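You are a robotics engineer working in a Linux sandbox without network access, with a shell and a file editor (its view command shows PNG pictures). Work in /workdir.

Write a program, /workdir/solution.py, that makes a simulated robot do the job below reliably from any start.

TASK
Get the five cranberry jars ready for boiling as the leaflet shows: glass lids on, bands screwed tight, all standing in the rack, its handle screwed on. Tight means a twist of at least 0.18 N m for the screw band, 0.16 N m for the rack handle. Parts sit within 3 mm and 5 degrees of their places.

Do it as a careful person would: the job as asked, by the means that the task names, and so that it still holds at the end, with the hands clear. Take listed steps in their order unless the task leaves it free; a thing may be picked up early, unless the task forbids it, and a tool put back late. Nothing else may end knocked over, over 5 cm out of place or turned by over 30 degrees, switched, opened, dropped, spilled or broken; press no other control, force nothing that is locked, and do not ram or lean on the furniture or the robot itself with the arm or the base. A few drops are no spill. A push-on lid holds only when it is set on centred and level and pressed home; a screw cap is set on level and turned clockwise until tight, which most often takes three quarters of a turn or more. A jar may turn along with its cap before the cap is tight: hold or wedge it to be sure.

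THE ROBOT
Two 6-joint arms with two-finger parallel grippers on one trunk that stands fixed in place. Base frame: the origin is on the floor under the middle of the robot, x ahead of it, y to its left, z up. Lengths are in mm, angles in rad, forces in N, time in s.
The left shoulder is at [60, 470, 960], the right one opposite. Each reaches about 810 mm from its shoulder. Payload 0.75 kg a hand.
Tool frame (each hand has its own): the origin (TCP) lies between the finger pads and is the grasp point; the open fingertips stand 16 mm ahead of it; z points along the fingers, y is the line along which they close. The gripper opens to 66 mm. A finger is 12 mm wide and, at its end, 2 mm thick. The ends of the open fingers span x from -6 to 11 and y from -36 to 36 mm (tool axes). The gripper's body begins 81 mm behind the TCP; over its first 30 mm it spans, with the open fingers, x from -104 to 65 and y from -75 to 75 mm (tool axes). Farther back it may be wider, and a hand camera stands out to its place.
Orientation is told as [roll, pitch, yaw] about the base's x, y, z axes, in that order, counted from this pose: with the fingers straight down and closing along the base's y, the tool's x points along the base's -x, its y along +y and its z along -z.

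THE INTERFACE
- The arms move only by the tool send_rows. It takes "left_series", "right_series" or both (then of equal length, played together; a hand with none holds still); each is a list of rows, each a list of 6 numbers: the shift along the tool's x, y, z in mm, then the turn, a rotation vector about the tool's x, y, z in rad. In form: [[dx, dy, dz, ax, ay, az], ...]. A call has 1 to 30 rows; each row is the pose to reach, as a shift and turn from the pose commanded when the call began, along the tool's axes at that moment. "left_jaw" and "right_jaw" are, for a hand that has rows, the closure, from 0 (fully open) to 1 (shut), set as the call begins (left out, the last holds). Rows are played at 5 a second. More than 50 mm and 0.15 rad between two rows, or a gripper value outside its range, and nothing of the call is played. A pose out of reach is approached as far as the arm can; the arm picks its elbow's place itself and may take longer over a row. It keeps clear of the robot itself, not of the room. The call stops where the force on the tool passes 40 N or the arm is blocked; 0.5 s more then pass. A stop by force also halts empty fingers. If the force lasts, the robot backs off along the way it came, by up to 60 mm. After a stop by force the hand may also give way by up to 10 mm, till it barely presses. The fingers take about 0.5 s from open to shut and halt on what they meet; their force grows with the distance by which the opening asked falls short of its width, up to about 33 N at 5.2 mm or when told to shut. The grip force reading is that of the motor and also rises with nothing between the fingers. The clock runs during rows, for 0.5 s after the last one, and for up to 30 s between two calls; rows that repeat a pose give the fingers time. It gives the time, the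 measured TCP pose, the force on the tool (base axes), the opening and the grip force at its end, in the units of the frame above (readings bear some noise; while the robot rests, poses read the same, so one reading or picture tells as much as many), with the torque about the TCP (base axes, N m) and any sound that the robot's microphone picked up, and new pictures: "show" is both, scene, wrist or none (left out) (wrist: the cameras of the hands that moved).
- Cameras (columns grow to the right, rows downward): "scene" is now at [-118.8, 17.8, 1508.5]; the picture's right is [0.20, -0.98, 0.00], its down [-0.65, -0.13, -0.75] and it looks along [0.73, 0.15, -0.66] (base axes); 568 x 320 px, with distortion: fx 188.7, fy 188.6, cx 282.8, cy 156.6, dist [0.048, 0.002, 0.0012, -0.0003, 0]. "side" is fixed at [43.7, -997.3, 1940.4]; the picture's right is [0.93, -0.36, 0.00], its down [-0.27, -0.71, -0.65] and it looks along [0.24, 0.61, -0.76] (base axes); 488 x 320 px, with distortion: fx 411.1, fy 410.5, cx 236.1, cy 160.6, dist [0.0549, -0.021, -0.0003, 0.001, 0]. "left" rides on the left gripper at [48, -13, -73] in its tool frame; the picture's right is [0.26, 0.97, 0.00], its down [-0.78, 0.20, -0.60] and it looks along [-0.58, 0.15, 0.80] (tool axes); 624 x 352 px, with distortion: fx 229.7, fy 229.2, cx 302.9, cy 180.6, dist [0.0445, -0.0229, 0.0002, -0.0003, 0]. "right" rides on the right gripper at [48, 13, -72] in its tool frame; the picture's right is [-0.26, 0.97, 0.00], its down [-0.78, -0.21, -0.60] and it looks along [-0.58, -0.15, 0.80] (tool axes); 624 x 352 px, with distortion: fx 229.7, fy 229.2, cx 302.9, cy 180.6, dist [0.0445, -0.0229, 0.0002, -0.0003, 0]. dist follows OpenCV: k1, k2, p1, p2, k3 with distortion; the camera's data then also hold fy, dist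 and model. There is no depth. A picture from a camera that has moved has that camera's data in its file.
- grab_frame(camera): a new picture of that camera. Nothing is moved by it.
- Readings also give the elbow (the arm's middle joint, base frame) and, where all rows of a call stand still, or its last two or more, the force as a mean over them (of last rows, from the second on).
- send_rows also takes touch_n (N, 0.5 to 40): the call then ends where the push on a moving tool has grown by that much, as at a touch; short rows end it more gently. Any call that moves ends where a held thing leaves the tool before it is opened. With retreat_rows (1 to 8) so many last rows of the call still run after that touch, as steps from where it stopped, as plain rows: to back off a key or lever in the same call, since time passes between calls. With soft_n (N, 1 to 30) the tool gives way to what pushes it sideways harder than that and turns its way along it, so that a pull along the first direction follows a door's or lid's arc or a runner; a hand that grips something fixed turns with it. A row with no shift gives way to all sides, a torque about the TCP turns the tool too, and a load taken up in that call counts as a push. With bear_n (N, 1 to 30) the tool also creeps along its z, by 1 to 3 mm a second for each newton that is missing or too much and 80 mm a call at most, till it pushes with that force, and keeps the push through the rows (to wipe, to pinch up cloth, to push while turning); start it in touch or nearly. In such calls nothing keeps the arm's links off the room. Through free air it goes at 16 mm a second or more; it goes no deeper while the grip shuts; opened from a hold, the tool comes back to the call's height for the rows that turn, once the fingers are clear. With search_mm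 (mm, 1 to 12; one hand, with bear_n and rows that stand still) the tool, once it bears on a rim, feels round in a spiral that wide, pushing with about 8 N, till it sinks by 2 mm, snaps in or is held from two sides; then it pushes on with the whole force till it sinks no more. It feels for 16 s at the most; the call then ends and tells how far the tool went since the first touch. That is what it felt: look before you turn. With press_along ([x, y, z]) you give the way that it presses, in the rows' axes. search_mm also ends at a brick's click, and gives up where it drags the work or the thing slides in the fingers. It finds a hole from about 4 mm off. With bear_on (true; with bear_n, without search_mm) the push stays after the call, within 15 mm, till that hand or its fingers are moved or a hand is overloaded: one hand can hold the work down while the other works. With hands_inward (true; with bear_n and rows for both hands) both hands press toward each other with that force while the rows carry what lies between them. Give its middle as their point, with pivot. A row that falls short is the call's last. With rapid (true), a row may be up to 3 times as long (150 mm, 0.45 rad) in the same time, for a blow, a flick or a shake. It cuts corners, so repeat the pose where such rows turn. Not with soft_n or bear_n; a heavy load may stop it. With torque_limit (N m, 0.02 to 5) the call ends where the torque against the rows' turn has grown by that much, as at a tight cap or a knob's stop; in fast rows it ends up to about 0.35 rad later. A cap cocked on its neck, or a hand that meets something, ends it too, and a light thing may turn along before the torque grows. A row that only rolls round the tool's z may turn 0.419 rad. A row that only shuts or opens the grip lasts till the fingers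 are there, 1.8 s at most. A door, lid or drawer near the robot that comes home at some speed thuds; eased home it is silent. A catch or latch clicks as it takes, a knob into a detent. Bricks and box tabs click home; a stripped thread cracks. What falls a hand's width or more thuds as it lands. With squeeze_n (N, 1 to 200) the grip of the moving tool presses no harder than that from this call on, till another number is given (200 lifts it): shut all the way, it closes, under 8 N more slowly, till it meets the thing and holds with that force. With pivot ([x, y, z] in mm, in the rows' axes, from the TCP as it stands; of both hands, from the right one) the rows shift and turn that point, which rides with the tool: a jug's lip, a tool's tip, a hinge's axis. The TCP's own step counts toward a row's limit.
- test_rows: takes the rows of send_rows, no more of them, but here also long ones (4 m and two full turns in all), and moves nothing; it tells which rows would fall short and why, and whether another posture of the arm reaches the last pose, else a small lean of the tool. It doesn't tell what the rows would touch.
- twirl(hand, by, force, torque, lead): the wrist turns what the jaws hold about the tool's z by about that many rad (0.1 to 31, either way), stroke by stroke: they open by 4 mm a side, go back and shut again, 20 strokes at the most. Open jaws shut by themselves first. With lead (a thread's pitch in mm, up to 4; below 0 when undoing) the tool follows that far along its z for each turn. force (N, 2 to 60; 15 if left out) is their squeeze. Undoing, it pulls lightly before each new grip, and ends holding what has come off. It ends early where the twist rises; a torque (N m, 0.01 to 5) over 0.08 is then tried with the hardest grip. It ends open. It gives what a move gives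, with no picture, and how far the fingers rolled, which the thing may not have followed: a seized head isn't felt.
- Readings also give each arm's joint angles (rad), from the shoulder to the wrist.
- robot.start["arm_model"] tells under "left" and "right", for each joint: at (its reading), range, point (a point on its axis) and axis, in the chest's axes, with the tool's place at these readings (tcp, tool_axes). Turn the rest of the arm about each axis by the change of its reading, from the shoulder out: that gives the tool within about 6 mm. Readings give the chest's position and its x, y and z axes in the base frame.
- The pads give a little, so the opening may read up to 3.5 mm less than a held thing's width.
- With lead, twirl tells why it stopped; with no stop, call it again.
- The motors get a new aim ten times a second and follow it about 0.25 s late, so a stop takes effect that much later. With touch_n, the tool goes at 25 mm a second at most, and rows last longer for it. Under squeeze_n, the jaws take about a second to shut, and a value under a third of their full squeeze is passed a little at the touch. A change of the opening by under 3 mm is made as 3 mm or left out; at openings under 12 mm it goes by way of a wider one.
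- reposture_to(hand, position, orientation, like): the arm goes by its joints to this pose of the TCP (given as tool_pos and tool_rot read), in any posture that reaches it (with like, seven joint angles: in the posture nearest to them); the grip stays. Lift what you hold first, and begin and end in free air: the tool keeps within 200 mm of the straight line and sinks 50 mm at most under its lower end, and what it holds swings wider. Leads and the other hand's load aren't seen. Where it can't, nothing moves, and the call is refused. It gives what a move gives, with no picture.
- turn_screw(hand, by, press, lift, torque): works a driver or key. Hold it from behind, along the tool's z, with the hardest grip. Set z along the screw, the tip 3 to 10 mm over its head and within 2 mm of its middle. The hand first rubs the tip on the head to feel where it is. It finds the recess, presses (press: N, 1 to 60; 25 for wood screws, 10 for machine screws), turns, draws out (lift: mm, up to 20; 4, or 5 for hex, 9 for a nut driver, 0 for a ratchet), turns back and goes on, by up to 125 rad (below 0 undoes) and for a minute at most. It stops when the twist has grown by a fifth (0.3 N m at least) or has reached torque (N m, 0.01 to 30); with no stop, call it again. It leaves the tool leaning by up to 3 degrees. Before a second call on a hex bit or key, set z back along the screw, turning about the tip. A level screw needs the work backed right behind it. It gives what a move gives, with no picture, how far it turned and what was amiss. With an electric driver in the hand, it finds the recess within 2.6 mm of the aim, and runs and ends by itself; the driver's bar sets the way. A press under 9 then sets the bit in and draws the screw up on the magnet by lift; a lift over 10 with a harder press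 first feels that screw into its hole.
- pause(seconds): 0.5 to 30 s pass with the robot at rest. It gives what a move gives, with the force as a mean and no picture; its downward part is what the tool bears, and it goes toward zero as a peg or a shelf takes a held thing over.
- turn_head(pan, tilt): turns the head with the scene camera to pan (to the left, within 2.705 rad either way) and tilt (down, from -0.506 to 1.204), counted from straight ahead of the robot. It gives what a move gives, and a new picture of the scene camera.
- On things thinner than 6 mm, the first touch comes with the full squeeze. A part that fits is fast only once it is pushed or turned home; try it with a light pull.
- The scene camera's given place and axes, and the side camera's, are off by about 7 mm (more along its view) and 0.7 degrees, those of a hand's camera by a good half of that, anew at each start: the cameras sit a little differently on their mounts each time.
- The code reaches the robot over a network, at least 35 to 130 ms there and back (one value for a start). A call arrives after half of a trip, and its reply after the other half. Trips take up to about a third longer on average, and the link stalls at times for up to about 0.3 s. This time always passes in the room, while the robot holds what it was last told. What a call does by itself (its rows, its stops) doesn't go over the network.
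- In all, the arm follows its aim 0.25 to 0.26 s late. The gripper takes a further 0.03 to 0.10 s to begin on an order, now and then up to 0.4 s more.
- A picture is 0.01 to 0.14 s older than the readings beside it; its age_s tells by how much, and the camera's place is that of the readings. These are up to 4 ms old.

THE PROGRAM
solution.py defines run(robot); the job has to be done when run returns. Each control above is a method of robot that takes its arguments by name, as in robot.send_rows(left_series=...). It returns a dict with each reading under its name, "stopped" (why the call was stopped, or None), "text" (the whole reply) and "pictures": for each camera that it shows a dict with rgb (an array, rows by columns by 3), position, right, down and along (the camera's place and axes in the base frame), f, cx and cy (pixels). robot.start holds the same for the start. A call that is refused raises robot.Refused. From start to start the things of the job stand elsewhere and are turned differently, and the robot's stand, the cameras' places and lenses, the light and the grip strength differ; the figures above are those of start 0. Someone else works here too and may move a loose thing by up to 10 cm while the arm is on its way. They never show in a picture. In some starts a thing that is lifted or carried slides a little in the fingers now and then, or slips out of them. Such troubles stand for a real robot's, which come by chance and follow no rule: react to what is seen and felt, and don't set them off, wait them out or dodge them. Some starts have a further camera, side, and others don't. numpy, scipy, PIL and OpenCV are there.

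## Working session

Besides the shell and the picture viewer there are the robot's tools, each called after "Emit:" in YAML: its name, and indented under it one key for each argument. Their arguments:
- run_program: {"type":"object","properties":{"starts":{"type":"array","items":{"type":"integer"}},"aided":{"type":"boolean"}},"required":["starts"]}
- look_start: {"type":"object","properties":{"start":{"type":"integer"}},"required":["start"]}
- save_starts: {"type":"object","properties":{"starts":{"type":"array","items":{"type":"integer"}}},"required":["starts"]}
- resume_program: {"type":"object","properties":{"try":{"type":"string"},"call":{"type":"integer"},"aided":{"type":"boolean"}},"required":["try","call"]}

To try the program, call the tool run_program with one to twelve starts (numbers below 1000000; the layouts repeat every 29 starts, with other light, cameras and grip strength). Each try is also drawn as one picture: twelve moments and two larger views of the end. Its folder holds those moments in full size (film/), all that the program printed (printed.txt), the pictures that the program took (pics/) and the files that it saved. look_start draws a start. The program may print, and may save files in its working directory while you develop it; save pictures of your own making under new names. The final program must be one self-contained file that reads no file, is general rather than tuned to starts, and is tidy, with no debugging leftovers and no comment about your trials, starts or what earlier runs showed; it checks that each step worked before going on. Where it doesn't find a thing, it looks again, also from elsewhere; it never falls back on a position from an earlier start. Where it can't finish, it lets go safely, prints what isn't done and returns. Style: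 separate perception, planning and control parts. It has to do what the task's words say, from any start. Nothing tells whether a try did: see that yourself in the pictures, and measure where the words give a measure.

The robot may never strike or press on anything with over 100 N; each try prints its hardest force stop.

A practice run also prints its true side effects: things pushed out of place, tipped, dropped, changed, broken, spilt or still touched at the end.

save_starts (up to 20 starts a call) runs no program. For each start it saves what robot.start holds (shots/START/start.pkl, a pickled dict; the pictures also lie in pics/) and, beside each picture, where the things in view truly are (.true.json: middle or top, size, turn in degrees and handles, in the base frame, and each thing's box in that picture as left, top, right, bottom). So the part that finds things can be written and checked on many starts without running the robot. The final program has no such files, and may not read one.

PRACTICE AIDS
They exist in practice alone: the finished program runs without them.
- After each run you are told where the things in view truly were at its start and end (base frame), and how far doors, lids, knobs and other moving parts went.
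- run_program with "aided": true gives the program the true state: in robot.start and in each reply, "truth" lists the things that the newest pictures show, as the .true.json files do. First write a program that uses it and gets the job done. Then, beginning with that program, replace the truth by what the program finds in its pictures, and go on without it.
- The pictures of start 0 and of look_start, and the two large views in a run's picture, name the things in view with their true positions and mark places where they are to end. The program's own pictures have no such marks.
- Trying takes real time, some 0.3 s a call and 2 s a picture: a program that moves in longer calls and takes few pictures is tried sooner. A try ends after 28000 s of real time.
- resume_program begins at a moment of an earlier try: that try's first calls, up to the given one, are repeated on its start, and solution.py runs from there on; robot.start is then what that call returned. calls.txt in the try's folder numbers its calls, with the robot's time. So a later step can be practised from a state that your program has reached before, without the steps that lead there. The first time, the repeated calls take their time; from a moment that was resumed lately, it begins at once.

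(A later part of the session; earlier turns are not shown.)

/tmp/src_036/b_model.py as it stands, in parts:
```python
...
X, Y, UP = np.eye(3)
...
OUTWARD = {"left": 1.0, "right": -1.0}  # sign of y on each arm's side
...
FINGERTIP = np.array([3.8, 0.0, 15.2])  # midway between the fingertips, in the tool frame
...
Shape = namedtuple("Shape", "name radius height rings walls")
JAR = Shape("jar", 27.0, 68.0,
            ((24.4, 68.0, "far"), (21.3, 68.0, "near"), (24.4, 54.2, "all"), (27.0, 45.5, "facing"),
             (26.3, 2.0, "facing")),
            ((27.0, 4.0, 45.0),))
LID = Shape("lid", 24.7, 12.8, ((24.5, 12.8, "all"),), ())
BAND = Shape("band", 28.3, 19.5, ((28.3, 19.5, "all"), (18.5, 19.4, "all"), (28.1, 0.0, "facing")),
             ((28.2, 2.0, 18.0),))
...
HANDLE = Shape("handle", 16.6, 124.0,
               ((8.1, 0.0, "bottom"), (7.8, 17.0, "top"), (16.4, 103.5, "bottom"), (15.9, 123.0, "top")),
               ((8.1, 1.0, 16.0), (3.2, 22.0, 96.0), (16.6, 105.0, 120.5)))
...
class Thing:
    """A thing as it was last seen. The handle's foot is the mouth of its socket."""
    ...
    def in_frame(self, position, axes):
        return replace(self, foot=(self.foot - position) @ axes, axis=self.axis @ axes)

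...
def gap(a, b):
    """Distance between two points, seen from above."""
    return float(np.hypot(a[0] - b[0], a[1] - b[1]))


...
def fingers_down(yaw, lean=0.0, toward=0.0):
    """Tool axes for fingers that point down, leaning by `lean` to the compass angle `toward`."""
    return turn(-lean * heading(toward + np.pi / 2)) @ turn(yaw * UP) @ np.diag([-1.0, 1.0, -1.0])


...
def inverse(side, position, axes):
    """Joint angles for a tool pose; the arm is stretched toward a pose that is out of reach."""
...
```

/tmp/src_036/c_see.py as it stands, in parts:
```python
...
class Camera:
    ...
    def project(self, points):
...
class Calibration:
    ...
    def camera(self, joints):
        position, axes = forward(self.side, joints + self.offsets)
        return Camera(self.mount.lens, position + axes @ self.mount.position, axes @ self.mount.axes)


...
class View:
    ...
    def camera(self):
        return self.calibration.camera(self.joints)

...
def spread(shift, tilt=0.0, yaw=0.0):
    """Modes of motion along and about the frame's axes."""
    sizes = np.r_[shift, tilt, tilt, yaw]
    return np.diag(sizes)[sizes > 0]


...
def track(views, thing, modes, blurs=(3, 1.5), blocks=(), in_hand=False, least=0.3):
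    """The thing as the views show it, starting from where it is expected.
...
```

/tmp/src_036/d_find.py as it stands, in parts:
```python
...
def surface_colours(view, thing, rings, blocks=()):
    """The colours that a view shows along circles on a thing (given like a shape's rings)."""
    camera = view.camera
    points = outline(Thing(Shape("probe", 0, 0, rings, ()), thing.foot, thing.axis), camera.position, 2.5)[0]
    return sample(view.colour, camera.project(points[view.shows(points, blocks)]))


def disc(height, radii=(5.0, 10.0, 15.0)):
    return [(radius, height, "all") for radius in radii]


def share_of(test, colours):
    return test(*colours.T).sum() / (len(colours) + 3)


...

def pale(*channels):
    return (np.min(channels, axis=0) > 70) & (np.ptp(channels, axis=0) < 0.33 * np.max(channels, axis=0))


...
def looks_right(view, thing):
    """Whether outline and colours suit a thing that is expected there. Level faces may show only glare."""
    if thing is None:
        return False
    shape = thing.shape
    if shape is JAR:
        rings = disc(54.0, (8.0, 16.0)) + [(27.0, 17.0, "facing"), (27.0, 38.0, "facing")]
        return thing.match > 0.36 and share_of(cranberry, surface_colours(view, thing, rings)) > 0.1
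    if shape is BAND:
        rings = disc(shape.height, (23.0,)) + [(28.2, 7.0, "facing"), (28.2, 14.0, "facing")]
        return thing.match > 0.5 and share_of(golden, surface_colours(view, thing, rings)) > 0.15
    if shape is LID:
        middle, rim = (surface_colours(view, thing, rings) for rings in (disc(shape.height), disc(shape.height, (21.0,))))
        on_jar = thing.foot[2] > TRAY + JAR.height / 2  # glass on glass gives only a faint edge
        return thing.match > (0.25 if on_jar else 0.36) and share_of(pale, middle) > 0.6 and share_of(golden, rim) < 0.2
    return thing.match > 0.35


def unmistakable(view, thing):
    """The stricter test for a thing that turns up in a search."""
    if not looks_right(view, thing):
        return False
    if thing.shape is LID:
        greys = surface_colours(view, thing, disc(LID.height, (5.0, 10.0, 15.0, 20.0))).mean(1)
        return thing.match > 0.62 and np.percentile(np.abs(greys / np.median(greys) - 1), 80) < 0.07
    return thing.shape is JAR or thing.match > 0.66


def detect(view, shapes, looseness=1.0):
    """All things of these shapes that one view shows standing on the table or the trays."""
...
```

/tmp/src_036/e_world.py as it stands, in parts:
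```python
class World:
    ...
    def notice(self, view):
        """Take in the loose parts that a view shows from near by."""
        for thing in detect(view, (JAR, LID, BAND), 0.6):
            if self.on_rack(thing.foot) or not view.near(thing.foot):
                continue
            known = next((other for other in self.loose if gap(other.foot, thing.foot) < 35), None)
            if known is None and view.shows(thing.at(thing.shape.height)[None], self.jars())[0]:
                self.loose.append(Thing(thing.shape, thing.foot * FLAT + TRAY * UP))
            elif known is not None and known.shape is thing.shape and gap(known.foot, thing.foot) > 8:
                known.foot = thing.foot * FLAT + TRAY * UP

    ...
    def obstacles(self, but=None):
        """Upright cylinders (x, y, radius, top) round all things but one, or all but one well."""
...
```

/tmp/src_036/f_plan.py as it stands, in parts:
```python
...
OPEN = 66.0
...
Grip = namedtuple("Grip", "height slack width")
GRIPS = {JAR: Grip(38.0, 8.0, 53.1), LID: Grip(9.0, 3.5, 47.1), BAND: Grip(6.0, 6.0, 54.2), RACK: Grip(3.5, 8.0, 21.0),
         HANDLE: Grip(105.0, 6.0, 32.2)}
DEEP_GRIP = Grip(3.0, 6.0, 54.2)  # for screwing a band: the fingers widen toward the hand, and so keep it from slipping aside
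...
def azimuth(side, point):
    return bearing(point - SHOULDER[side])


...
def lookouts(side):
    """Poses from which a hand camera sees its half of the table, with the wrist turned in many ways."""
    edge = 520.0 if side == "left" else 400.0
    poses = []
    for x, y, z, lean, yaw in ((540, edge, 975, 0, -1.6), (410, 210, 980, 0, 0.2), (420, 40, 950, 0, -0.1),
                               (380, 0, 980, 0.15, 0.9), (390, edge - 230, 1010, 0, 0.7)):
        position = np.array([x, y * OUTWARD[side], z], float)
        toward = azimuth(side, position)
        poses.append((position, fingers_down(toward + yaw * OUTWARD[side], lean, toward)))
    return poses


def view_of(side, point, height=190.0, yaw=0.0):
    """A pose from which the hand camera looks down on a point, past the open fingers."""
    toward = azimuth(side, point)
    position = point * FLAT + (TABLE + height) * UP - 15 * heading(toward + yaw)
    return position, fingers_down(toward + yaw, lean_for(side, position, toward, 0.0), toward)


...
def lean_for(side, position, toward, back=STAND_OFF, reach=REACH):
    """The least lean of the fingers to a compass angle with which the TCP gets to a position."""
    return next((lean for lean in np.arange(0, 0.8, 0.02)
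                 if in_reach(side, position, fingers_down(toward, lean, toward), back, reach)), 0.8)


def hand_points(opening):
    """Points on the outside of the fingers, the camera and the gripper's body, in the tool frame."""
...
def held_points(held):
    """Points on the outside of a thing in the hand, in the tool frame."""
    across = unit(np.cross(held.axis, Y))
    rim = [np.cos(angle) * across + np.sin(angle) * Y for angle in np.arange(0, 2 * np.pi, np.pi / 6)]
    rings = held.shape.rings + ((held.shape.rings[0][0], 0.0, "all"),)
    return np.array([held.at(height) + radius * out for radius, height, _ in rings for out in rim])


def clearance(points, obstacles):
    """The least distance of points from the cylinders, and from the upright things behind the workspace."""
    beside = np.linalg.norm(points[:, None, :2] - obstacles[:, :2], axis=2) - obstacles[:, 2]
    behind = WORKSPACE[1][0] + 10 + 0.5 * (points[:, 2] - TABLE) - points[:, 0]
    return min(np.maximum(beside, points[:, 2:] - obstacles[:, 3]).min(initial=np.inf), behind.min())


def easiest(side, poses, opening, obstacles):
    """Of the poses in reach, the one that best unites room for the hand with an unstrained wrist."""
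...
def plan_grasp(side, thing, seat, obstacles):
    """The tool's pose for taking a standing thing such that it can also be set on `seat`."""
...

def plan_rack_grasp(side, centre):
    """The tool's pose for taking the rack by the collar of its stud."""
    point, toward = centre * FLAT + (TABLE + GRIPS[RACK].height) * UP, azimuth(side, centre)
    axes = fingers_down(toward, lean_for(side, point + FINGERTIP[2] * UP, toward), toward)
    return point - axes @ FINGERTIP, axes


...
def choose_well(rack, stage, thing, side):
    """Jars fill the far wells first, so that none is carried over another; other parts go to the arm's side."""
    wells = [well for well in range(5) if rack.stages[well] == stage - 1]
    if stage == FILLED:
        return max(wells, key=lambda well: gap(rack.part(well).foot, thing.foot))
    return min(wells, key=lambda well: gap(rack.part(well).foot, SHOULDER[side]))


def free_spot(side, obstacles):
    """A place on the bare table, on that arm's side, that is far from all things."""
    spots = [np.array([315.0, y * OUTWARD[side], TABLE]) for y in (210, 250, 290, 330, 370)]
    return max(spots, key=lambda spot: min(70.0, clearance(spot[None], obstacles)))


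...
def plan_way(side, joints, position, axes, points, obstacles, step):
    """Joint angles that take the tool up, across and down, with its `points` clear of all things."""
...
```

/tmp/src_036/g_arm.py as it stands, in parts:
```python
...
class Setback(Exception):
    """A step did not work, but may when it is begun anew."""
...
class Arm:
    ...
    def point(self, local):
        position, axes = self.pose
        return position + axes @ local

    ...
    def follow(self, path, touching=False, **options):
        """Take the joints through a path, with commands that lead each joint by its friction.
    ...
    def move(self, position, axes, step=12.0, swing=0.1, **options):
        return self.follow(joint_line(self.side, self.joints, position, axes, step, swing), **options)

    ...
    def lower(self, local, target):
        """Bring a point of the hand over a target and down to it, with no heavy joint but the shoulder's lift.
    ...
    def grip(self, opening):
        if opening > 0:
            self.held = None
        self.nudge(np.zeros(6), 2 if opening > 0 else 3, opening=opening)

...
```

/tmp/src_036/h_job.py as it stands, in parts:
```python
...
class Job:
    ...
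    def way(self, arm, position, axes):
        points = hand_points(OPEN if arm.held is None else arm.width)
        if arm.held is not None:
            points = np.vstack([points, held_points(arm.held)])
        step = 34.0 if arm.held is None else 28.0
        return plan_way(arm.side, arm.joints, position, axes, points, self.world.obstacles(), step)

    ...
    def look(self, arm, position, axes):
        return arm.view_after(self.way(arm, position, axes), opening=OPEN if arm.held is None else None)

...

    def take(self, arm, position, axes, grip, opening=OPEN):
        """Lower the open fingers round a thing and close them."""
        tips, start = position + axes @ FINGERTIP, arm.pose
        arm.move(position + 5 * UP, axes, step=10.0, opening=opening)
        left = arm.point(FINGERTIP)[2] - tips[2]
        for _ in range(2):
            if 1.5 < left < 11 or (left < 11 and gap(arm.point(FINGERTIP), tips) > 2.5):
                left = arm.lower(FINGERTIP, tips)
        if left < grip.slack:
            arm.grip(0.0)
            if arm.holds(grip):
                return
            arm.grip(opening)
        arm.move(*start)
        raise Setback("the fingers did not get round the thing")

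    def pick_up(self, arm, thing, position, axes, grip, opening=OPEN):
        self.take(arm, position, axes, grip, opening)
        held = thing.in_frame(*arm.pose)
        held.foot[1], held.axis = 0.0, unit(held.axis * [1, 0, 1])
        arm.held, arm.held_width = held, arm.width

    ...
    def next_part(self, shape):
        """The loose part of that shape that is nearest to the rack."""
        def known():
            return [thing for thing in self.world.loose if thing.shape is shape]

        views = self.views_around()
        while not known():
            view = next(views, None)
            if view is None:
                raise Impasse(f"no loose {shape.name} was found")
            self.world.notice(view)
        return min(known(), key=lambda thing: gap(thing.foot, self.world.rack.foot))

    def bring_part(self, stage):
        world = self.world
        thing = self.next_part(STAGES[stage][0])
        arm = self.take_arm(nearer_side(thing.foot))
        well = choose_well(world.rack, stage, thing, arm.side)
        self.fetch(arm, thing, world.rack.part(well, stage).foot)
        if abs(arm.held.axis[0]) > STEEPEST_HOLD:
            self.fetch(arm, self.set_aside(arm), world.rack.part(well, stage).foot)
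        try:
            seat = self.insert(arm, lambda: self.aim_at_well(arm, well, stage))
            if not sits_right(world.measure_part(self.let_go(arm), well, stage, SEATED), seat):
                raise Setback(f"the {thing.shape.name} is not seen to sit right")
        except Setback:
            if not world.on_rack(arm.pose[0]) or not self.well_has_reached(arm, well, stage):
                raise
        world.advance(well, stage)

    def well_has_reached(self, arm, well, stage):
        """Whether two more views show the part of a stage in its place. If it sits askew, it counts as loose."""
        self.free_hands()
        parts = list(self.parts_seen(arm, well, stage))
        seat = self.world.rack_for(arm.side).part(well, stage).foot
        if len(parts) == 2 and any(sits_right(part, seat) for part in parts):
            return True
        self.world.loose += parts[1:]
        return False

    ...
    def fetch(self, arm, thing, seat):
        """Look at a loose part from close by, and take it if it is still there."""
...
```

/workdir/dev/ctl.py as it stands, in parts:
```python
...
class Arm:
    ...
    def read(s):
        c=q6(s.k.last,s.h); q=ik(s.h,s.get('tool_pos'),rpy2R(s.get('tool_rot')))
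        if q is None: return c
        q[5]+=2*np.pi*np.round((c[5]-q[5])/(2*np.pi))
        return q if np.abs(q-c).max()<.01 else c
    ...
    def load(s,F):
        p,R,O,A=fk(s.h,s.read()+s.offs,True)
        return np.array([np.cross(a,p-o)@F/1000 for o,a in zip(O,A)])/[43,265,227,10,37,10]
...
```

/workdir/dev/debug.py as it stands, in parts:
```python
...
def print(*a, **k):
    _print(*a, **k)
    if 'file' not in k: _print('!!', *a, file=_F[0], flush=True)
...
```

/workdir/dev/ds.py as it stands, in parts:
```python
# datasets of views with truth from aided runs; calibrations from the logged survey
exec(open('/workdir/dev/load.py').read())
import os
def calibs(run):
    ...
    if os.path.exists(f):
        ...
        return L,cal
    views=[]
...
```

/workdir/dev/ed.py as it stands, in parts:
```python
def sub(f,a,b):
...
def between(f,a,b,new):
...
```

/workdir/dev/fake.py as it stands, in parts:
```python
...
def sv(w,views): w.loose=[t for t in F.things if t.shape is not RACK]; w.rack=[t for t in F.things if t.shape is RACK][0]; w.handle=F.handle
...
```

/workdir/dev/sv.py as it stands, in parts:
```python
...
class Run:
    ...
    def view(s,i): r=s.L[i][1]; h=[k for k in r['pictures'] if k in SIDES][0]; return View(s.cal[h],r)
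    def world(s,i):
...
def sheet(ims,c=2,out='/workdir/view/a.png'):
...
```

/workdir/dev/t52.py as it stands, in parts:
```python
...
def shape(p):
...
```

```bash
cd /workdir && cat src/c_see.py | sed -n 1,215p; python3 - <<'EOF'
exec(open('/workdir/dev/sv.py').read())
R=Run('036_start205'); ims=[]
for i in (112,150,155,167):
    v=R.view(i); p=v.camera.project(np.array([[361,-216,751.]]))[0]; x,y=int(p[0]),int(p[1])
    im=cv2.copyMakeBorder(np.array(R.L[i][1]['pictures']['right']['rgb'])[...,::-1],60,60,60,60,0)[y+10:y+110,x+10:x+110]
    ims.append(cv2.resize(im,None,fx=4,fy=4,interpolation=cv2.INTER_CUBIC))
    for rr in (5,12,17,21,23,30,36):
        print(i,rr,np.median(surface_colours(v,Thing(LID,np.array([361,-216,745.])),[(rr,10,'all')]),axis=0).round(0),end=' ')
    print()
sheet(ims)
EOF
```

```text
# ======================================================================================
# Perception: pictures, edges and the fitting of outlines
# ======================================================================================

class Camera:
    """A pinhole camera with lens distortion. The columns of `axes` are right, down and along."""

    def __init__(self, lens, position, axes):
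        self.matrix, self.distortion = self.lens = lens
        self.position, self.axes = position, axes

    def project(self, points):
        local = (points - self.position) @ self.axes
        x, y = np.moveaxis(local[..., :2] / np.maximum(local[..., 2:], 1e-3), -1, 0)
        k1, k2, p1, p2, k3 = self.distortion
        r2 = np.minimum(x * x + y * y, 3.2)
        radial = 1 + r2 * (k1 + r2 * (k2 + r2 * k3))
        bent = np.stack([x * radial + 2 * p1 * x * y + p2 * (r2 + 2 * x * x),
                         y * radial + 2 * p2 * x * y + p1 * (r2 + 2 * y * y)], -1)
        return bent * np.diag(self.matrix)[:2] + self.matrix[:2, 2]

    def rays(self, pixels):
        flat = cv2.undistortPoints(np.reshape(pixels, (-1, 1, 2)).astype(float), *self.lens)
        return np.c_[flat.reshape(-1, 2), np.ones(len(flat))] @ self.axes.T

    def hit(self, rays, height):
        """Where rays meet a level plane."""
        return self.position + rays * ((height - self.position[2]) / np.minimum(rays[..., 2:], -1e-3))


class Calibration:
    """What is known of one arm: its camera's place on the hand and the errors of its joints."""

    def __init__(self, side, start):
        picture = start["pictures"][side]
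        position, axes = read_pose(start, side)
        u, _, vt = np.linalg.svd(np.array([picture["right"], picture["down"], picture["along"]]).T)
        matrix = np.array([[picture["f"], 0, picture["cx"]],
                           [0, picture.get("fy", picture["f"]), picture["cy"]], [0, 0, 1.0]])
        lens = matrix, np.array(picture.get("dist", np.zeros(5)), float)
        self.side = side
        self.mount = Camera(lens, axes.T @ (picture["position"] - position), axes.T @ u @ vt)
        self.offsets = np.zeros(6)

    def camera(self, joints):
        position, axes = forward(self.side, joints + self.offsets)
        return Camera(self.mount.lens, position + axes @ self.mount.position, axes @ self.mount.axes)


def sample(image, pixels):
    """Interpolated values of an image at any array of pixels."""
    flat = np.asarray(pixels, np.float32).reshape(-1, 2)
    padded = np.concatenate([flat, np.zeros((1024 - len(flat) % 1024, 2), np.float32)])
    values = cv2.remap(image, padded.reshape(-1, 1024, 2), None, cv2.INTER_LINEAR)
    return values.reshape(len(padded), -1)[:len(flat)].reshape(*pixels.shape[:-1], values[0, 0].size)


def finger_lines(opening):
    """The straight edges of both fingers that a hand camera sees: tip, inner and outer edge."""
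    half = opening / 2
    lines = np.array([[[7.2, half, 15.2], [0.5, half, 15.2]],
                      [[-1.9, half, 12.7], [-23.5, half + 5.7, -50.0]],
                      [[9.12, half + 1.32, 13.2], [17.1, half + 17.0, -25.0]]])
    return lines, lines * [1, -1, 1]


class View:
    """A hand camera's picture with its colour gradients and the arm's state when it was taken."""

    def __init__(self, calibration, reply, held=None):
        side = calibration.side
        self.calibration, self.held = calibration, held
        self.joints, self.opening = read_joints(reply, side), reply[side + "_grip_width"]
        self.colour = cv2.GaussianBlur(reply["pictures"][side]["rgb"].astype(np.float32), (0, 0), 0.8)
        noise = 2 * np.sqrt(cv2.GaussianBlur(self.colour.mean(2), (0, 0), 6) + 4)[..., None]
        self.gx = cv2.Sobel(self.colour, -1, 1, 0, scale=1 / 8) / noise
        self.gy = cv2.Sobel(self.colour, -1, 0, 1, scale=1 / 8) / noise
        xx, yy, xy = ((a * b).sum(2) for a, b in ((self.gx,) * 2, (self.gy,) * 2, (self.gx, self.gy)))
        self.strength = np.sqrt(xx + yy)
        self.grain = {0: np.dstack([xx - yy, 2 * xy]) / (xx + yy + 0.35 ** 2)[..., None]}
        self.free = self.unmasked()

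    @property
    def camera(self):
        return self.calibration.camera(self.joints)

    @property
    def tool(self):
        return forward(self.calibration.side, self.joints + self.calibration.offsets)

    def unmasked(self):
        """The pixels that the fingers leave free."""
        free = np.zeros(self.strength.shape, np.uint8)
        free[3:-3, 3:-3] = 1
        for _, inner, outer in finger_lines(self.opening):
            (a, b), (c, d) = (self.calibration.mount.project(line) for line in (inner, outer))
            b, d = a + 4 * (b - a), c + 6 * (d - c)
            finger = [np.array([c, a, b, [d[0], b[1]], d]).astype(np.int32)]
            cv2.fillPoly(free, finger, 0)
            cv2.polylines(free, finger, True, 0, 7)
        return free

    def near(self, points):
        """Which points are close enough to be made out well."""
        return np.linalg.norm(points - self.camera.position, axis=-1) < 440

    def in_picture(self, points, camera):
        """Which points are in the picture and not behind the fingers."""
        ahead = unit(points - camera.position) @ camera.axes[:, 2] > 0.5
        return ahead & (sample(self.free, camera.project(points))[:, 0] > 0)

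    def shows(self, points, blocks=()):
        """Which points are in the picture, and hidden neither by the hand and its load nor by `blocks`."""
        camera = self.camera
        seen = self.in_picture(points, camera)
        for thing in list(blocks) + ([] if self.held is None else [self.held.from_frame(*self.tool)]):
            seen[seen] = ~hidden_by(thing, points[seen], camera.position)
        return seen

    def agreement(self, pixels, normals, blur=0):
        """From -1 to 1: how far the picture has an edge with that normal at each pixel."""
        if blur not in self.grain:
            self.grain[blur] = cv2.GaussianBlur(self.grain[0], (0, 0), blur)
        grain, (nx, ny) = sample(self.grain[blur], pixels), np.moveaxis(normals, -1, 0)
        return grain[..., 0] * (nx * nx - ny * ny) + grain[..., 1] * 2 * nx * ny

    def nearest_edges(self, pixels, normals, reach):
        """For each pixel the way along its normal to the best edge nearby, and that edge's weight."""
        steps = np.arange(-reach - 0.5, reach + 0.6, 0.5)
        probes = pixels[:, None] + steps[:, None] * normals[:, None]
        gx, gy = sample(self.gx, probes), sample(self.gy, probes)
        nx, ny = normals.T[:, :, None, None]
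        across = np.linalg.norm(gx * nx + gy * ny, axis=-1)
        along = np.linalg.norm(gx * ny - gy * nx, axis=-1)[:, 1:-1]
        before, here, after = across[:, :-2], across[:, 1:-1], across[:, 2:]
        peaks = (here >= before) & (here > after) & (here > 1.5 * along)
        weights = peaks * here ** 2 / (here ** 2 + 0.3 ** 2)
        ways = steps[1:-1] + peaks * 0.25 * (before - after) / np.minimum(before - 2 * here + after, -1e-6)
        best = np.arange(len(pixels)), np.argmax(weights * np.sqrt(here) * np.exp(-(ways / reach) ** 2), 1)
        return ways[best], weights[best]

    def edge_rays(self):
        """Rays through the edge pixels, rays one pixel farther along each edge, and weights."""
        angle = 0.5 * np.arctan2(self.grain[0][..., 1], self.grain[0][..., 0])
        slopes = [(500 * np.minimum(self.strength, 30) * part(angle)).astype(np.int16) for part in (np.cos, np.sin)]
        rows, columns = np.nonzero(cv2.Canny(*slopes, 80, 120, L2gradient=True) * self.free)
        pixels, angle = np.c_[columns, rows].astype(float), angle[rows, columns]
        onward = pixels + np.c_[-np.sin(angle), np.cos(angle)]
        weights = np.linalg.norm(self.grain[0][rows, columns], axis=1)
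        return self.camera.rays(pixels), self.camera.rays(onward), weights


def hidden_by(thing, points, eye):
    """Which points an upright thing hides from the eye."""
    sight = eye - points
    low, high = (np.clip((thing.foot[2] + z - points[:, 2]) / sight[:, 2], 0, 1) for z in (0, thing.shape.height))
    closest = ((thing.foot - points) * sight) @ FLAT / (sight ** 2 @ FLAT + 1e-9)
    passing = (points + np.clip(closest, low, high)[:, None] * sight - thing.foot) * FLAT
    return (np.linalg.norm(passing, axis=1) < thing.shape.radius + 1.5) & (high > low)


def unhidden(piece, blocks, eye):
    points, directions = piece
    seen = ~np.any([hidden_by(thing, points, eye) for thing in blocks] + [np.zeros(len(points), bool)], axis=0)
    return points[seen], directions[seen]


def line_points(a, b, spacing):
    count = int(np.linalg.norm(b - a) / spacing) + 2
    return np.linspace(a, b, count), np.tile(unit(b - a), (count, 1))


def outline(thing, eye, spacing=3.5):
    """Points on the edges that a thing shows to the eye, and the edges' directions there."""
    offset = eye - thing.foot
    aside = offset - thing.axis * (offset @ thing.axis)
    front, distance = unit(aside), np.linalg.norm(aside) + 1e-9
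    flank = np.cross(thing.axis, front)
    pieces = []
    for radius, height, part in thing.shape.rings:
        if part in ("top", "bottom"):
            part = "all" if (offset @ thing.axis > height) == (part == "top") else "facing"
        angle = np.linspace(-np.pi, np.pi, int(2 * np.pi * radius / spacing), endpoint=False)[:, None]
        low, high = {"all": (-1, 1), "near": (0, 1), "far": (-1, 0), "facing": (radius / distance, 1)}[part]
        angle = angle[(np.cos(angle[:, 0]) >= low) & (np.cos(angle[:, 0]) <= high)]
        pieces.append((thing.at(height) + radius * (np.cos(angle) * front + np.sin(angle) * flank),
                       np.cos(angle) * flank - np.sin(angle) * front))
    for radius, low, high in thing.shape.walls:
        if distance > 1.3 * radius:
            slant = distance / np.linalg.norm(eye - thing.at(low))
            for angle in np.arccos(radius / distance) * np.array([-1, 1]):
                out = radius * (np.cos(angle) * front + np.sin(angle) * flank)
                pieces.append(line_points(thing.at(low) + out, thing.at(high) + out, spacing / slant))
    if thing.shape is RACK:
        pieces = [unhidden(piece, thing.jars(), eye) for piece in pieces]
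        pieces += [unhidden(outline(thing.part(well), eye, spacing), thing.jars(but=well), eye) for well in range(5)]
    return tuple(np.vstack(part) for part in zip(*pieces))


class Sighting:
    """The edge points that one view should show, and how they move there with a rigid motion."""

    def __init__(self, view, camera, points, directions, share=1.0):
        self.view, self.camera, self.points, self.share = view, camera, points, share
        tangents = unit(camera.project(points + 0.2 * directions) - camera.project(points))
        self.normals = np.c_[tangents[:, 1], -tangents[:, 0]]

    def pixels(self, motion, centre):
        return self.camera.project((self.points - centre) @ turn(motion[3:]).T + centre + motion[:3])

    def linearised(self, motion, centre, modes):
        pixels = self.pixels(motion, centre)
        return pixels, np.stack([self.pixels(motion + 0.01 * mode, centre) - pixels for mode in modes], -1) / 0.01


112 5 [209. 119.  92.] 112 12 [209. 119.  91.] 112 17 [208. 119.  92.] 112 21 [212. 109.  70.] 112 23 [212. 107.  61.] 112 30 [151. 107.  77.] 112 36 [146. 106.  75.] 
150 5 [192. 116.  95.] 150 12 [190. 113.  92.] 150 17 [189. 111.  89.] 150 21 [192.  95.  59.] 150 23 [184.  93.  53.] 150 30 [130.  93.  66.] 150 36 [122.  86.  59.] 
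155 5 [220. 125.  96.] 155 12 [219. 125.  96.] 155 17 [218. 125.  97.] 155 21 [219. 116.  75.] 155 23 [205. 111.  69.] 155 30 [150. 106.  72.] 155 36 [167. 120.  83.] 
167 5 [182. 114.  96.] 167 12 [182. 114.  96.] 167 17 [181. 112.  92.] 167 21 [180.  91.  61.] 167 23 [176.  90.  58.] 167 30 [121.  88.  68.] 167 36 [123.  89.  67.] 
```

View /workdir/view/a.png

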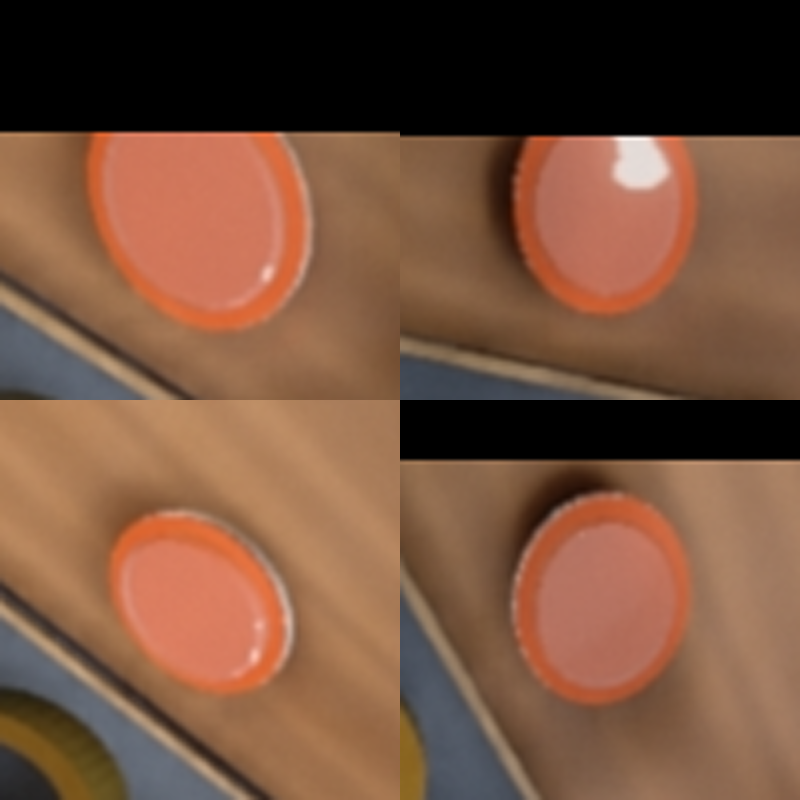

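```bash
cd /workdir && sed -n 215,302p src/c_see.py; python3 - <<'EOF'
exec(open('/workdir/dev/sv.py').read())
R=Run('036_start205'); V=[R.view(i) for i in (112,150,153,155,167,170)]
for r1,z1,r2,z2 in ((24.5,6.8,18.3,12.8),(24.2,6.8,18.3,12.8),(24.2,6.8,19,12.8),(24.2,6.8,17.5,12.8),(24.2,6.8,19.5,12.8),(23.8,6.8,18.3,12.8),(24.2,5.5,18.3,12.8),(24.2,8,18.3,12.8)):
    S=Shape('u',24.7,12.8,((r1,z1,'all'),(r2,z2,'all')),())
    F=[track([v],Thing(S,np.array([361,-216,745.])),spread([3,3,0.01]),least=0.3) for v in V]
    print(r1,z1,r2,z2,[None if f is None else (round(f.match,2),*np.round(f.foot[:2]).tolist()) for f in F])
EOF
```

```text
def search(sightings, centre, modes, blurs, tries):
    """The best weights of the modes for laying the outline on the edges, by random search."""
    random = np.random.default_rng(0)
    models = [sighting.linearised(np.zeros(6), centre, modes) for sighting in sightings]
    trials = random.normal(size=(tries, len(modes)))
    trials[0] = 0
    for blur in np.repeat(blurs, 2):
        scores = sum(sighting.view.agreement(pixels + np.moveaxis(slopes @ trials.T, -1, 0), sighting.normals, blur).sum(1)
                     for sighting, (pixels, slopes) in zip(sightings, models))
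        best = trials[np.argsort(-scores * np.exp(-0.01 * (trials ** 2).sum(1)))[:tries // 20]]
        a, b, c = best[random.integers(len(best), size=(3, tries))]
        trials = a + 0.6 * (b - c) * random.random((tries, 1)) + 0.03 * blur * random.normal(size=a.shape)
        trials[:len(best)] = best
    return trials[0]


def align(sightings, centre, modes, blurs=(), tries=300):
    """The motion (shift, and turn about the centre) that lays outlines on the pictures' edges.

    Each row of `modes` is one standard deviation of that motion. Also gives the share of the
    outline that then lies on an edge.
    """
    weights = search(sightings, centre, modes, blurs, tries) if len(blurs) else np.zeros(len(modes))
    for reach in (3, 2, 1.5):
        rows = []
        for sighting in sightings:
            pixels, slopes = sighting.linearised(weights @ modes, centre, modes)
            rows.append((np.einsum("pc,pck->pk", sighting.normals, slopes),
                         *sighting.view.nearest_edges(pixels, sighting.normals, reach)))
        slopes, ways, trust = (np.concatenate(part) for part in zip(*rows))
        step = np.zeros(len(modes))
        for scale in (reach, reach / 2, 0.8):
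            pull = slopes.T * trust / (1 + ((ways - slopes @ step) / scale) ** 2) ** 2 / 1.5 ** 2
            step = np.linalg.solve(pull @ slopes + np.eye(len(modes)), pull @ ways - weights)
        weights = weights + step
    return weights @ modes, float(np.mean(trust * (np.abs(ways - slopes @ step) < 0.8)))


def spread(shift, tilt=0.0, yaw=0.0):
    """Modes of motion along and about the frame's axes."""
    sizes = np.r_[shift, tilt, tilt, yaw]
    return np.diag(sizes)[sizes > 0]


def sightings_of(views, thing, blocks=(), in_hand=False):
    """What each view should show of a thing. With `in_hand` it is given in the tool frame."""
    sightings = []
    for view in views:
        camera = view.calibration.mount if in_hand else view.camera
        points, directions = outline(thing, camera.position)
        seen = view.in_picture(points, camera) if in_hand else view.shows(points, blocks)
        if seen.sum() > 5:
            sightings.append(Sighting(view, camera, points[seen], directions[seen], seen.mean()))
    return sightings


def track(views, thing, modes, blurs=(3, 1.5), blocks=(), in_hand=False, least=0.3):
    """The thing as the views show it, starting from where it is expected.

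    None if no view shows the share `least` of its outline.
    """
    for stage in (blurs, ()) if len(blurs) else ((),):
        sightings = sightings_of(views, thing, blocks, in_hand)
        if all(sighting.share < least for sighting in sightings):
            return None
        centre = thing.at(thing.shape.height)
        motion, match = align(sightings, centre, modes, stage)
        axis = turn(motion[3:]) @ thing.axis
        foot = centre + motion[:3] - thing.shape.height * axis
        thing = replace(thing, foot=foot, axis=axis, yaw=thing.yaw + motion[5], match=match)
        modes = modes * 0.7
    return thing


def calibrate_mount(calibration, views):
    """Find the camera's true place on the hand from the fingers' edges."""
    mount, sightings = calibration.mount, []
    for view in views:
        pieces = [line_points(*line, 1.2) for finger in finger_lines(view.opening) for line in finger]
        sightings.append(Sighting(view, mount, *(np.vstack(part) for part in zip(*pieces))))
    modes = spread([4.0, 4.0, 4.0], 0.004, 0.004)
    motion, match = align(sightings, mount.position, modes, (8, 5, 3, 2, 1), tries=2000)
    back = turn(motion[3:]).T
    calibration.mount = Camera(mount.lens, mount.position - back @ motion[:3], back @ mount.axes)
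    return match


24.5 6.8 18.3 12.8 [(0.66, 362.0, -217.0), (0.71, 361.0, -216.0), (0.6, 361.0, -216.0), (0.6, 363.0, -216.0), (0.7, 362.0, -217.0), (0.65, 361.0, -217.0)]
24.2 6.8 18.3 12.8 [(0.65, 362.0, -216.0), (0.71, 362.0, -216.0), (0.52, 361.0, -215.0), (0.59, 363.0, -216.0), (0.57, 362.0, -216.0), (0.65, 362.0, -217.0)]
24.2 6.8 19 12.8 [(0.66, 362.0, -216.0), (0.81, 362.0, -215.0), (0.62, 361.0, -215.0), (0.59, 363.0, -216.0), (0.67, 362.0, -216.0), (0.86, 361.0, -216.0)]
24.2 6.8 17.5 12.8 [(0.55, 362.0, -216.0), (0.65, 362.0, -216.0), (0.35, 361.0, -215.0), (0.52, 362.0, -216.0), (0.53, 362.0, -217.0), (0.52, 362.0, -217.0)]
24.2 6.8 19.5 12.8 [(0.64, 362.0, -216.0), (0.65, 362.0, -216.0), (0.64, 361.0, -215.0), (0.62, 363.0, -216.0), (0.58, 362.0, -216.0), (0.88, 361.0, -217.0)]
23.8 6.8 18.3 12.8 [(0.6, 363.0, -216.0), (0.7, 362.0, -215.0), (0.46, 360.0, -214.0), (0.55, 363.0, -217.0), (0.46, 361.0, -216.0), (0.64, 362.0, -216.0)]
24.2 5.5 18.3 12.8 [(0.68, 363.0, -217.0), (0.74, 362.0, -216.0), (0.48, 361.0, -215.0), (0.58, 363.0, -217.0), (0.59, 362.0, -216.0), (0.7, 362.0, -217.0)]
24.2 8 18.3 12.8 [(0.62, 362.0, -216.0), (0.71, 362.0, -216.0), (0.51, 361.0, -215.0), (0.49, 362.0, -216.0), (0.58, 362.0, -216.0), (0.65, 361.0, -217.0)]
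```

```bash
cd /workdir && python3 - <<'EOF'
exec(open('dev/ed.py').read())
sub('b_model.py', '''BAND = Shape("band"''', '''UPTURNED = Shape("upturned lid", 24.7, 12.8, ((24.4, 6.8, "all"), (19.0, 12.8, "all")), ())
BAND = Shape("band"''')
sub('d_find.py', '''def pale(*channels):''', '''def orange(red, green, blue):
    return (red > 1.6 * green + 5) & (blue < 0.8 * green)


def pale(*channels):''')
sub('d_find.py', '''    return thing.match > 0.35


def unmistakable''', '''    if shape is UPTURNED:
        return thing.match > 0.4 and share_of(orange, surface_colours(view, thing, disc(6.8, (22.0,)))) > 0.45
    return thing.match > 0.35


def unmistakable''')
sub('d_find.py', 'return thing.shape is JAR or thing.match > 0.66', 'return thing.shape in (JAR, UPTURNED) or thing.match > 0.66')
sub('e_world.py', 'detect(view, (JAR, LID, BAND), 0.6)', 'detect(view, (JAR, LID, UPTURNED, BAND), 0.6)')
sub('f_plan.py', '''         HANDLE: Grip(105.0, 6.0, 32.2)}''', '''         HANDLE: Grip(105.0, 6.0, 32.2), UPTURNED: Grip(1.0, 3.5, 47.1)}''')
between('f_plan.py', '''    poses = []
    for yaw in azimuth(side, point) + np.linspace(-1.6, 1.6, 33):
        lean = max(least''', 'def plan_rack_grasp', '''    yaws = azimuth(side, point) + np.linspace(-1.6, 1.6, 33)
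    leans = [max(least, lean_for(side, point - fingers_down(yaw) @ FINGERTIP * [1, 1, 0.8], yaw)) for yaw in yaws]
    if thing.shape is UPTURNED:  # aslant, with the camera uppermost: the first third of turning it over
        yaws, leans = azimuth(side, point) + np.linspace(-2.8, 2.8, 29), [-0.62] * 29
    turns = [fingers_down(yaw, lean, yaw) for yaw, lean in zip(yaws, leans)]
    poses = [(point + 3 * abs(np.sin(lean)) * UP - axes @ FINGERTIP, axes) for axes, lean in zip(turns, leans)]
    return easiest(side, poses, OPEN, obstacles)


def plan_tipping(side, spot):
    """The tool's pose in which a lid that was taken upturned is past standing on its edge, close over a spot."""
    inward = -OUTWARD[side] * np.pi / 2
    axes = fingers_down(inward, 1.25, inward)
    return spot + 44 * UP - axes @ FINGERTIP, axes


''')
between('h_job.py', '    def take(self, arm, position', '        if left < grip.slack:', '''    def take(self, arm, position, axes, grip, opening=OPEN, hover=5.0):
        """Lower the open fingers round a thing and close them. They are put in line at the height `hover`."""
        tips, start = position + axes @ FINGERTIP, arm.pose
        arm.move(position + hover * UP, axes, step=10.0, opening=opening)
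        left = arm.point(FINGERTIP)[2] - tips[2]
        for blocked in (hover + 6, 11, 11):
            if left < blocked and (left > 1.5 or gap(arm.point(FINGERTIP), tips) > 2.5):
                left = arm.lower(FINGERTIP, tips)
''')
sub('h_job.py', '''        self.take(arm, position, axes, grip, opening)
        held =''', '''        self.take(arm, position, axes, grip, opening, hover=22.0)
        held =''')
sub('h_job.py', '''        """The loose part of that shape that is nearest to the rack."""
        def known():
            return [thing for thing in self.world.loose if thing.shape is shape]
''', '''        """The loose part of that shape that is nearest to the rack. A lid that has fallen may lie upturned."""
        def known():
            return [thing for thing in self.world.loose if thing.shape is shape or (thing.shape, shape) == (UPTURNED, LID)]
''')
sub('h_job.py', '''        well = choose_well(world.rack, stage, thing, arm.side)
''', '''        if thing.shape is UPTURNED:
            self.turn_over(arm, thing)
            raise Setback("a lid had to be turned over first")
        well = choose_well(world.rack, stage, thing, arm.side)
''')
sub('h_job.py', '''    def well_has_reached(self''', '''    def turn_over(self, arm, lid):
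        """Take an upturned lid by its rim, and tip it right side up on the bare table."""
        spot = free_spot(arm.side, self.world.obstacles(but=lid))
        self.fetch(arm, lid, spot)
        arm.follow(self.way(arm, *plan_tipping(arm.side, spot)))
        arm.grip(OPEN)
        self.world.notice(self.look(arm, *view_of(arm.side, spot)))

    def well_has_reached(self''')
EOF
sed -n '/^def plan_grasp/,/^def plan_rack_grasp/p' src/f_plan.py
python3 - <<'EOF'
exec(open('/workdir/dev/sv.py').read())
np.set_printoptions(precision=2,suppress=True,linewidth=170)
R=Run('036_start205')
for i in (112,150,153,155,167,170,172):
    v=R.view(i); print(i,[(t.shape.name,t.foot.round(0),round(t.match,2)) for t in detect(v,(UPTURNED,),0.6)])
w=R.world(140)
for side,p in (('right',(361,-216,745)),('right',(620,-140,751)),('right',(300,-120,745)),('right',(430,-20,745)),('left',(430,60,745)),('left',(300,200,745)),('right',(260,-380,745)),('right',(520,-280,751))):
    t=Thing(UPTURNED,np.array(p,float)); spot=free_spot(side,w.obstacles()); g=plan_grasp(side,t,spot,w.obstacles())
    if g is None: print(side,p,None); continue
    q=inverse(side,*g); pts=g[0]+hand_points(OPEN)@g[1].T
    tp=plan_tipping(side,spot); held=t.in_frame(*g)
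    path=np.array(plan_way(side,q,*tp,np.vstack([hand_points(47),held_points(held)]),w.obstacles(),28.))
    print(side,p,'q',q,'z',g[1][:,2],'clr',round(clearance(pts,w.obstacles()),1),'low',np.sort(pts[:,2]-p[2])[[0,4,8]],'n',len(path),'min',path.min(0)[3:],'max',path.max(0)[3:],'lid axis',tp[1]@held.axis, 'lowpt',(tp[0]+hand_points(OPEN)@tp[1].T)[:,2].min().round(1),(tp[0]+held_points(held)@tp[1].T)[:,2].min().round(1))
print(inverse('right',*plan_tipping('right',free_spot('right',w.obstacles()))))
print([(j['range']) for j in R.L[0][1]['arm_model']['right']['joints']] if 'joints' in R.L[0][1]['arm_model']['right'] else R.L[0][1]['arm_model']['right'])
EOF
```

```text
def plan_grasp(side, thing, seat, obstacles):
    """The tool's pose for taking a standing thing such that it can also be set on `seat`."""
    height = GRIPS[thing.shape].height
    point, target = thing.at(height), seat + (height + FINGERTIP[2]) * UP
    least = lean_for(side, target, azimuth(side, seat))
    yaws = azimuth(side, point) + np.linspace(-1.6, 1.6, 33)
    leans = [max(least, lean_for(side, point - fingers_down(yaw) @ FINGERTIP * [1, 1, 0.8], yaw)) for yaw in yaws]
    if thing.shape is UPTURNED:  # aslant, with the camera uppermost: the first third of turning it over
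        yaws, leans = azimuth(side, point) + np.linspace(-2.8, 2.8, 29), [-0.62] * 29
    turns = [fingers_down(yaw, lean, yaw) for yaw, lean in zip(yaws, leans)]
    poses = [(point + 3 * abs(np.sin(lean)) * UP - axes @ FINGERTIP, axes) for axes, lean in zip(turns, leans)]
    return easiest(side, poses, OPEN, obstacles)


def plan_tipping(side, spot):
    """The tool's pose in which a lid that was taken upturned is past standing on its edge, close over a spot."""
    inward = -OUTWARD[side] * np.pi / 2
    axes = fingers_down(inward, 1.25, inward)
    return spot + 44 * UP - axes @ FINGERTIP, axes


def plan_rack_grasp(side, centre):
112 [('upturned lid', array([ 360., -214.,  754.]), 0.81)]
150 [('upturned lid', array([ 361., -216.,  750.]), 0.78)]
153 [('upturned lid', array([ 361., -214.,  751.]), 0.83)]
155 [('upturned lid', array([ 360., -215.,  751.]), 0.57)]
167 [('upturned lid', array([ 362., -217.,  750.]), 0.75)]
170 [('upturned lid', array([ 361., -217.,  750.]), 0.88)]
172 []
right (361, -216, 745) q [0.6  0.9  1.3  0.17 1.53 0.24] z [-0.55 -0.17 -0.81] clr 12.5 low [-0.46 12.33 18.4 ] n 40 min [ 0.17  1.02 -3.04] max [1.76 1.67 0.27] lid axis [-0.   -0.96 -0.29] lowpt 748.6 764.5
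right (620, -140, 751) q [0.35 1.17 0.73 0.65 1.05 1.75] z [ 0.06  0.58 -0.81] clr 21.4 low [-0.46 12.33 18.4 ] n 44 min [ 0.61  0.89 -3.04] max [1.76 1.23 1.82] lid axis [-0.   -0.96 -0.29] lowpt 748.6 764.5
right (300, -120, 745) q [0.71 0.53 2.13 1.39 0.52 0.88] z [-0.08  0.58 -0.81] clr 23.6 low [-0.46 12.33 18.4 ] n 46 min [ 1.05  0.53 -3.04] max [1.76 1.23 1.27] lid axis [-0.   -0.96 -0.29] lowpt 748.6 764.5
right (430, -20, 745) q [0.67 0.99 1.11 0.73 1.02 1.4 ] z [-0.25  0.52 -0.81] clr 12.5 low [-0.46 12.33 18.4 ] n 44 min [ 0.67  0.9  -3.04] max [1.76 1.23 1.53] lid axis [-0.   -0.96 -0.29] lowpt 748.6 764.5
left (430, 60, 745) q [0.61 1.08 0.94 0.63 1.32 1.15] z [-0.42 -0.4  -0.81] clr 11.0 low [-0.46 12.33 18.4 ] n 40 min [ 0.61  0.98 -3.04] max [1.76 1.42 1.22] lid axis [-0.    0.96 -0.29] lowpt 748.6 764.5
left (300, 200, 745) q [ 1.19  0.48  2.28 -1.3   0.62 -0.67] z [ 0.58  0.06 -0.81] clr 42.5 low [-0.46 12.33 18.4 ] n 152 min [-3.11  0.19 -3.04] max [ 3.1   1.23 -0.76] lid axis [-0.    0.96 -0.29] lowpt 748.6 764.5
right (260, -380, 745) q [ 0.42  0.54  2.11 -0.    1.11 -0.  ] z [-0.53 -0.24 -0.81] clr 29.3 low [-0.46 12.33 18.4 ] n 36 min [-0.    1.02 -3.04] max [1.76 1.31 0.  ] lid axis [-0.   -0.96 -0.29] lowpt 748.6 764.5
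right (520, -280, 751) q [0.18 1.04 1.   0.51 1.49 0.84] z [-0.4   0.42 -0.81] clr 15.5 low [-0.46 12.33 18.4 ] n 42 min [ 0.51  1.11 -3.04] max [1.76 1.6  0.9 ] lid axis [-0.   -0.96 -0.29] lowpt 748.6 764.5
[ 0.22  0.66  2.38  1.76  1.23 -3.04]
{'at': [0.89919, 0.25517, 0.0, 1.33151, 0.0, 1.57725, 0.89535], 'range': [[-3.05433, 3.05433], [-1.81514, 1.22173], [0.0, 0.0], [0.03491, 3.10669], [-3.05433, 3.05433], [-1.8326, 2.19911], [-3.05433, 3.05433]], 'point': [[60.0, -470.0, -48.1], [60.0, -470.0, 0.0], [60.0, -470.0, 0.0], [143.0, -365.6, 275.2], [267.4, -209.1, 272.1], [329.6, -130.8, 270.5], [328.2, -132.6, 165.7]], 'axis': [[0.0, 0.0, 1.0], [-0.7828, 0.6223, 0.0], [0.0, 0.0, 0.0], [-0.7828, 0.6223, 0.0], [0.6222, 0.7827, -0.0159], [-0.7828, 0.6223, -0.0001], [-0.0139, -0.0176, -0.9997]], 'slides': [False, False, False, False, False, False, False], 'tcp': [326.9, -134.3, 70.8], 'tool_axes': [[-0.9999, -0.0029, 0.0132], [-0.0031, 0.9998, -0.0176], [-0.0131, -0.0176, -0.9998]]}
```

```bash
cd /workdir && python3 - <<'EOF'
exec(open('/workdir/dev/sv.py').read())
np.set_printoptions(precision=2,suppress=True,linewidth=170)
for y in (210,250,290,370):
  for tw in (90,100,110,120,130):
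    a=np.radians(tw); ax=fingers_down(a,1.25,a); p=np.array([315,-y,789.])-ax@FINGERTIP
    print(y,tw,inverse('right',p,ax),(p-200*ax[:,2]).round(0),(p+hand_points(OPEN)@ax.T)[:,0].max().round(0))
EOF
```

```text
210 90 [ 0.22  0.66  2.38  1.76  1.23 -3.04] [ 315. -413.  860.] 390.0
210 100 [ 0.2   0.68  2.25  1.53  1.25 -2.93] [ 350. -410.  860.] 408.0
210 110 [ 0.21  0.72  2.12  1.34  1.31 -2.83] [ 384. -401.  860.] 423.0
210 120 [ 0.23  0.76  1.99  1.18  1.39 -2.75] [ 417. -386.  860.] 435.0
210 130 [ 0.26  0.8   1.85  1.04  1.48 -2.7 ] [ 446. -366.  860.] 444.0
250 90 [ 0.07  0.66  2.4   1.61  1.25 -3.06] [ 315. -453.  860.] 390.0
250 100 [ 0.07  0.68  2.27  1.41  1.28 -2.95] [ 350. -450.  860.] 408.0
250 110 [ 0.09  0.71  2.15  1.23  1.33 -2.86] [ 384. -441.  860.] 423.0
250 120 [ 0.12  0.75  2.01  1.09  1.41 -2.79] [ 417. -426.  860.] 435.0
250 130 [ 0.17  0.79  1.88  0.96  1.51 -2.74] [ 446. -406.  860.] 444.0
290 90 [-0.09  0.66  2.4   1.45  1.26 -3.06] [ 315. -493.  860.] 390.0
290 100 [-0.07  0.68  2.27  1.27  1.3  -2.95] [ 350. -490.  860.] 408.0
290 110 [-0.03  0.71  2.15  1.12  1.37 -2.87] [ 384. -481.  860.] 423.0
290 120 [ 0.01  0.74  2.02  0.99  1.45 -2.82] [ 417. -466.  860.] 435.0
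290 130 [ 0.06  0.78  1.9   0.87  1.53 -2.78] [ 446. -446.  860.] 444.0
370 90 [-0.38  0.67  2.33  1.15  1.3  -3.01] [ 315. -573.  860.] 390.0
370 100 [-0.33  0.69  2.22  1.01  1.37 -2.93] [ 350. -570.  860.] 408.0
370 110 [-0.27  0.72  2.1   0.89  1.44 -2.88] [ 384. -561.  860.] 423.0
370 120 [-0.21  0.75  1.99  0.78  1.52 -2.85] [ 417. -546.  860.] 435.0
370 130 [-0.14  0.79  1.89  0.69  1.61 -2.84] [ 446. -526.  860.] 444.0
```

```bash
cd /workdir && python3 - <<'EOF'
exec(open('dev/ed.py').read())
sub('f_plan.py', '''    inward = -OUTWARD[side] * np.pi / 2
    axes = fingers_down(inward, 1.25, inward)
''', '''    inward = -OUTWARD[side] * 1.92
    axes = fingers_down(inward, 1.25, inward)
''')
sub('h_job.py', '''        arm.follow(self.way(arm, *plan_tipping(arm.side, spot)))
''', '''        for pose in (view_of(arm.side, spot, 130.0), plan_tipping(arm.side, spot)):
            arm.follow(self.way(arm, *pose))
''')
EOF
python3 - <<'EOF'
exec(open('/workdir/dev/sv.py').read())
np.set_printoptions(precision=2,suppress=True,linewidth=170)
R=Run('036_start205'); w=R.world(140)
for side,p in (('right',(361,-216,745)),('right',(620,-140,751)),('right',(300,-120,745)),('right',(430,-20,745)),('left',(430,60,745)),('left',(300,200,745)),('right',(260,-380,745)),('right',(520,-280,751)),('right',(240,-150,745))):
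    t=Thing(UPTURNED,np.array(p,float)); spot=free_spot(side,w.obstacles()); g=plan_grasp(side,t,spot,w.obstacles())
    q=inverse(side,*g); held=t.in_frame(*g); pts=np.vstack([hand_points(47),held_points(held)])
    p0=plan_way(side,inverse(side,*view_of(side,t.foot)),g[0]-48*g[1][:,2],g[1],hand_points(66),w.obstacles(),34.)
    path=plan_way(side,q,*view_of(side,spot,130.),pts,w.obstacles(),28.)
    path+=plan_way(side,path[-1],*plan_tipping(side,spot),pts,w.obstacles(),28.)
    path+=plan_way(side,path[-1],*view_of(side,spot),hand_points(66),w.obstacles(),34.)
    path=np.array(p0+path); print(side,p,len(path),path.min(0)[3:],path.max(0)[3:])
EOF
G=0 timeout 250 python3 dev/fake.py 5 2>&1 | tail -3
python3 - <<'EOF'
import pickle
S=pickle.load(open('/workdir/runs/036_start205/states.pkl','rb')); print(sorted(S))
EOF
```

```text
right (361, -216, 745) 74 [ 0.    0.81 -2.83] [1.34 1.7  0.26]
right (620, -140, 751) 112 [ 0.    0.81 -2.83] [1.34 1.32 1.8 ]
right (300, -120, 745) 120 [ 0.    0.53 -2.83] [1.34 1.32 1.16]
right (430, -20, 745) 109 [ 0.    0.81 -2.83] [1.34 1.54 1.54]
left (430, 60, 745) 97 [-0.    0.81 -2.83] [1.34 1.5  1.21]
left (300, 200, 745) 113 [-1.23  0.63 -2.83] [ 1.34  1.32 -0.  ]
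right (260, -380, 745) 71 [-0.    0.81 -2.83] [1.34 1.32 0.  ]
right (520, -280, 751) 94 [ 0.    0.81 -2.83] [1.34 1.63 0.88]
right (240, -150, 745) 89 [ 0.    0.81 -2.83] [1.34 1.32 0.73]
5 bbbbbjjjjjlllllr Done: five closed jars stand in the rack, and its handle is on.
   sim 828 s, calls 418, pics 82, cpu 5.0 bend (np.float64(0.56), 88) min clr (12, 0.0) max lean 0.5
[0, 12, 24, 36, 46, 56, 68, 78, 89, 121, 130, 139]
```

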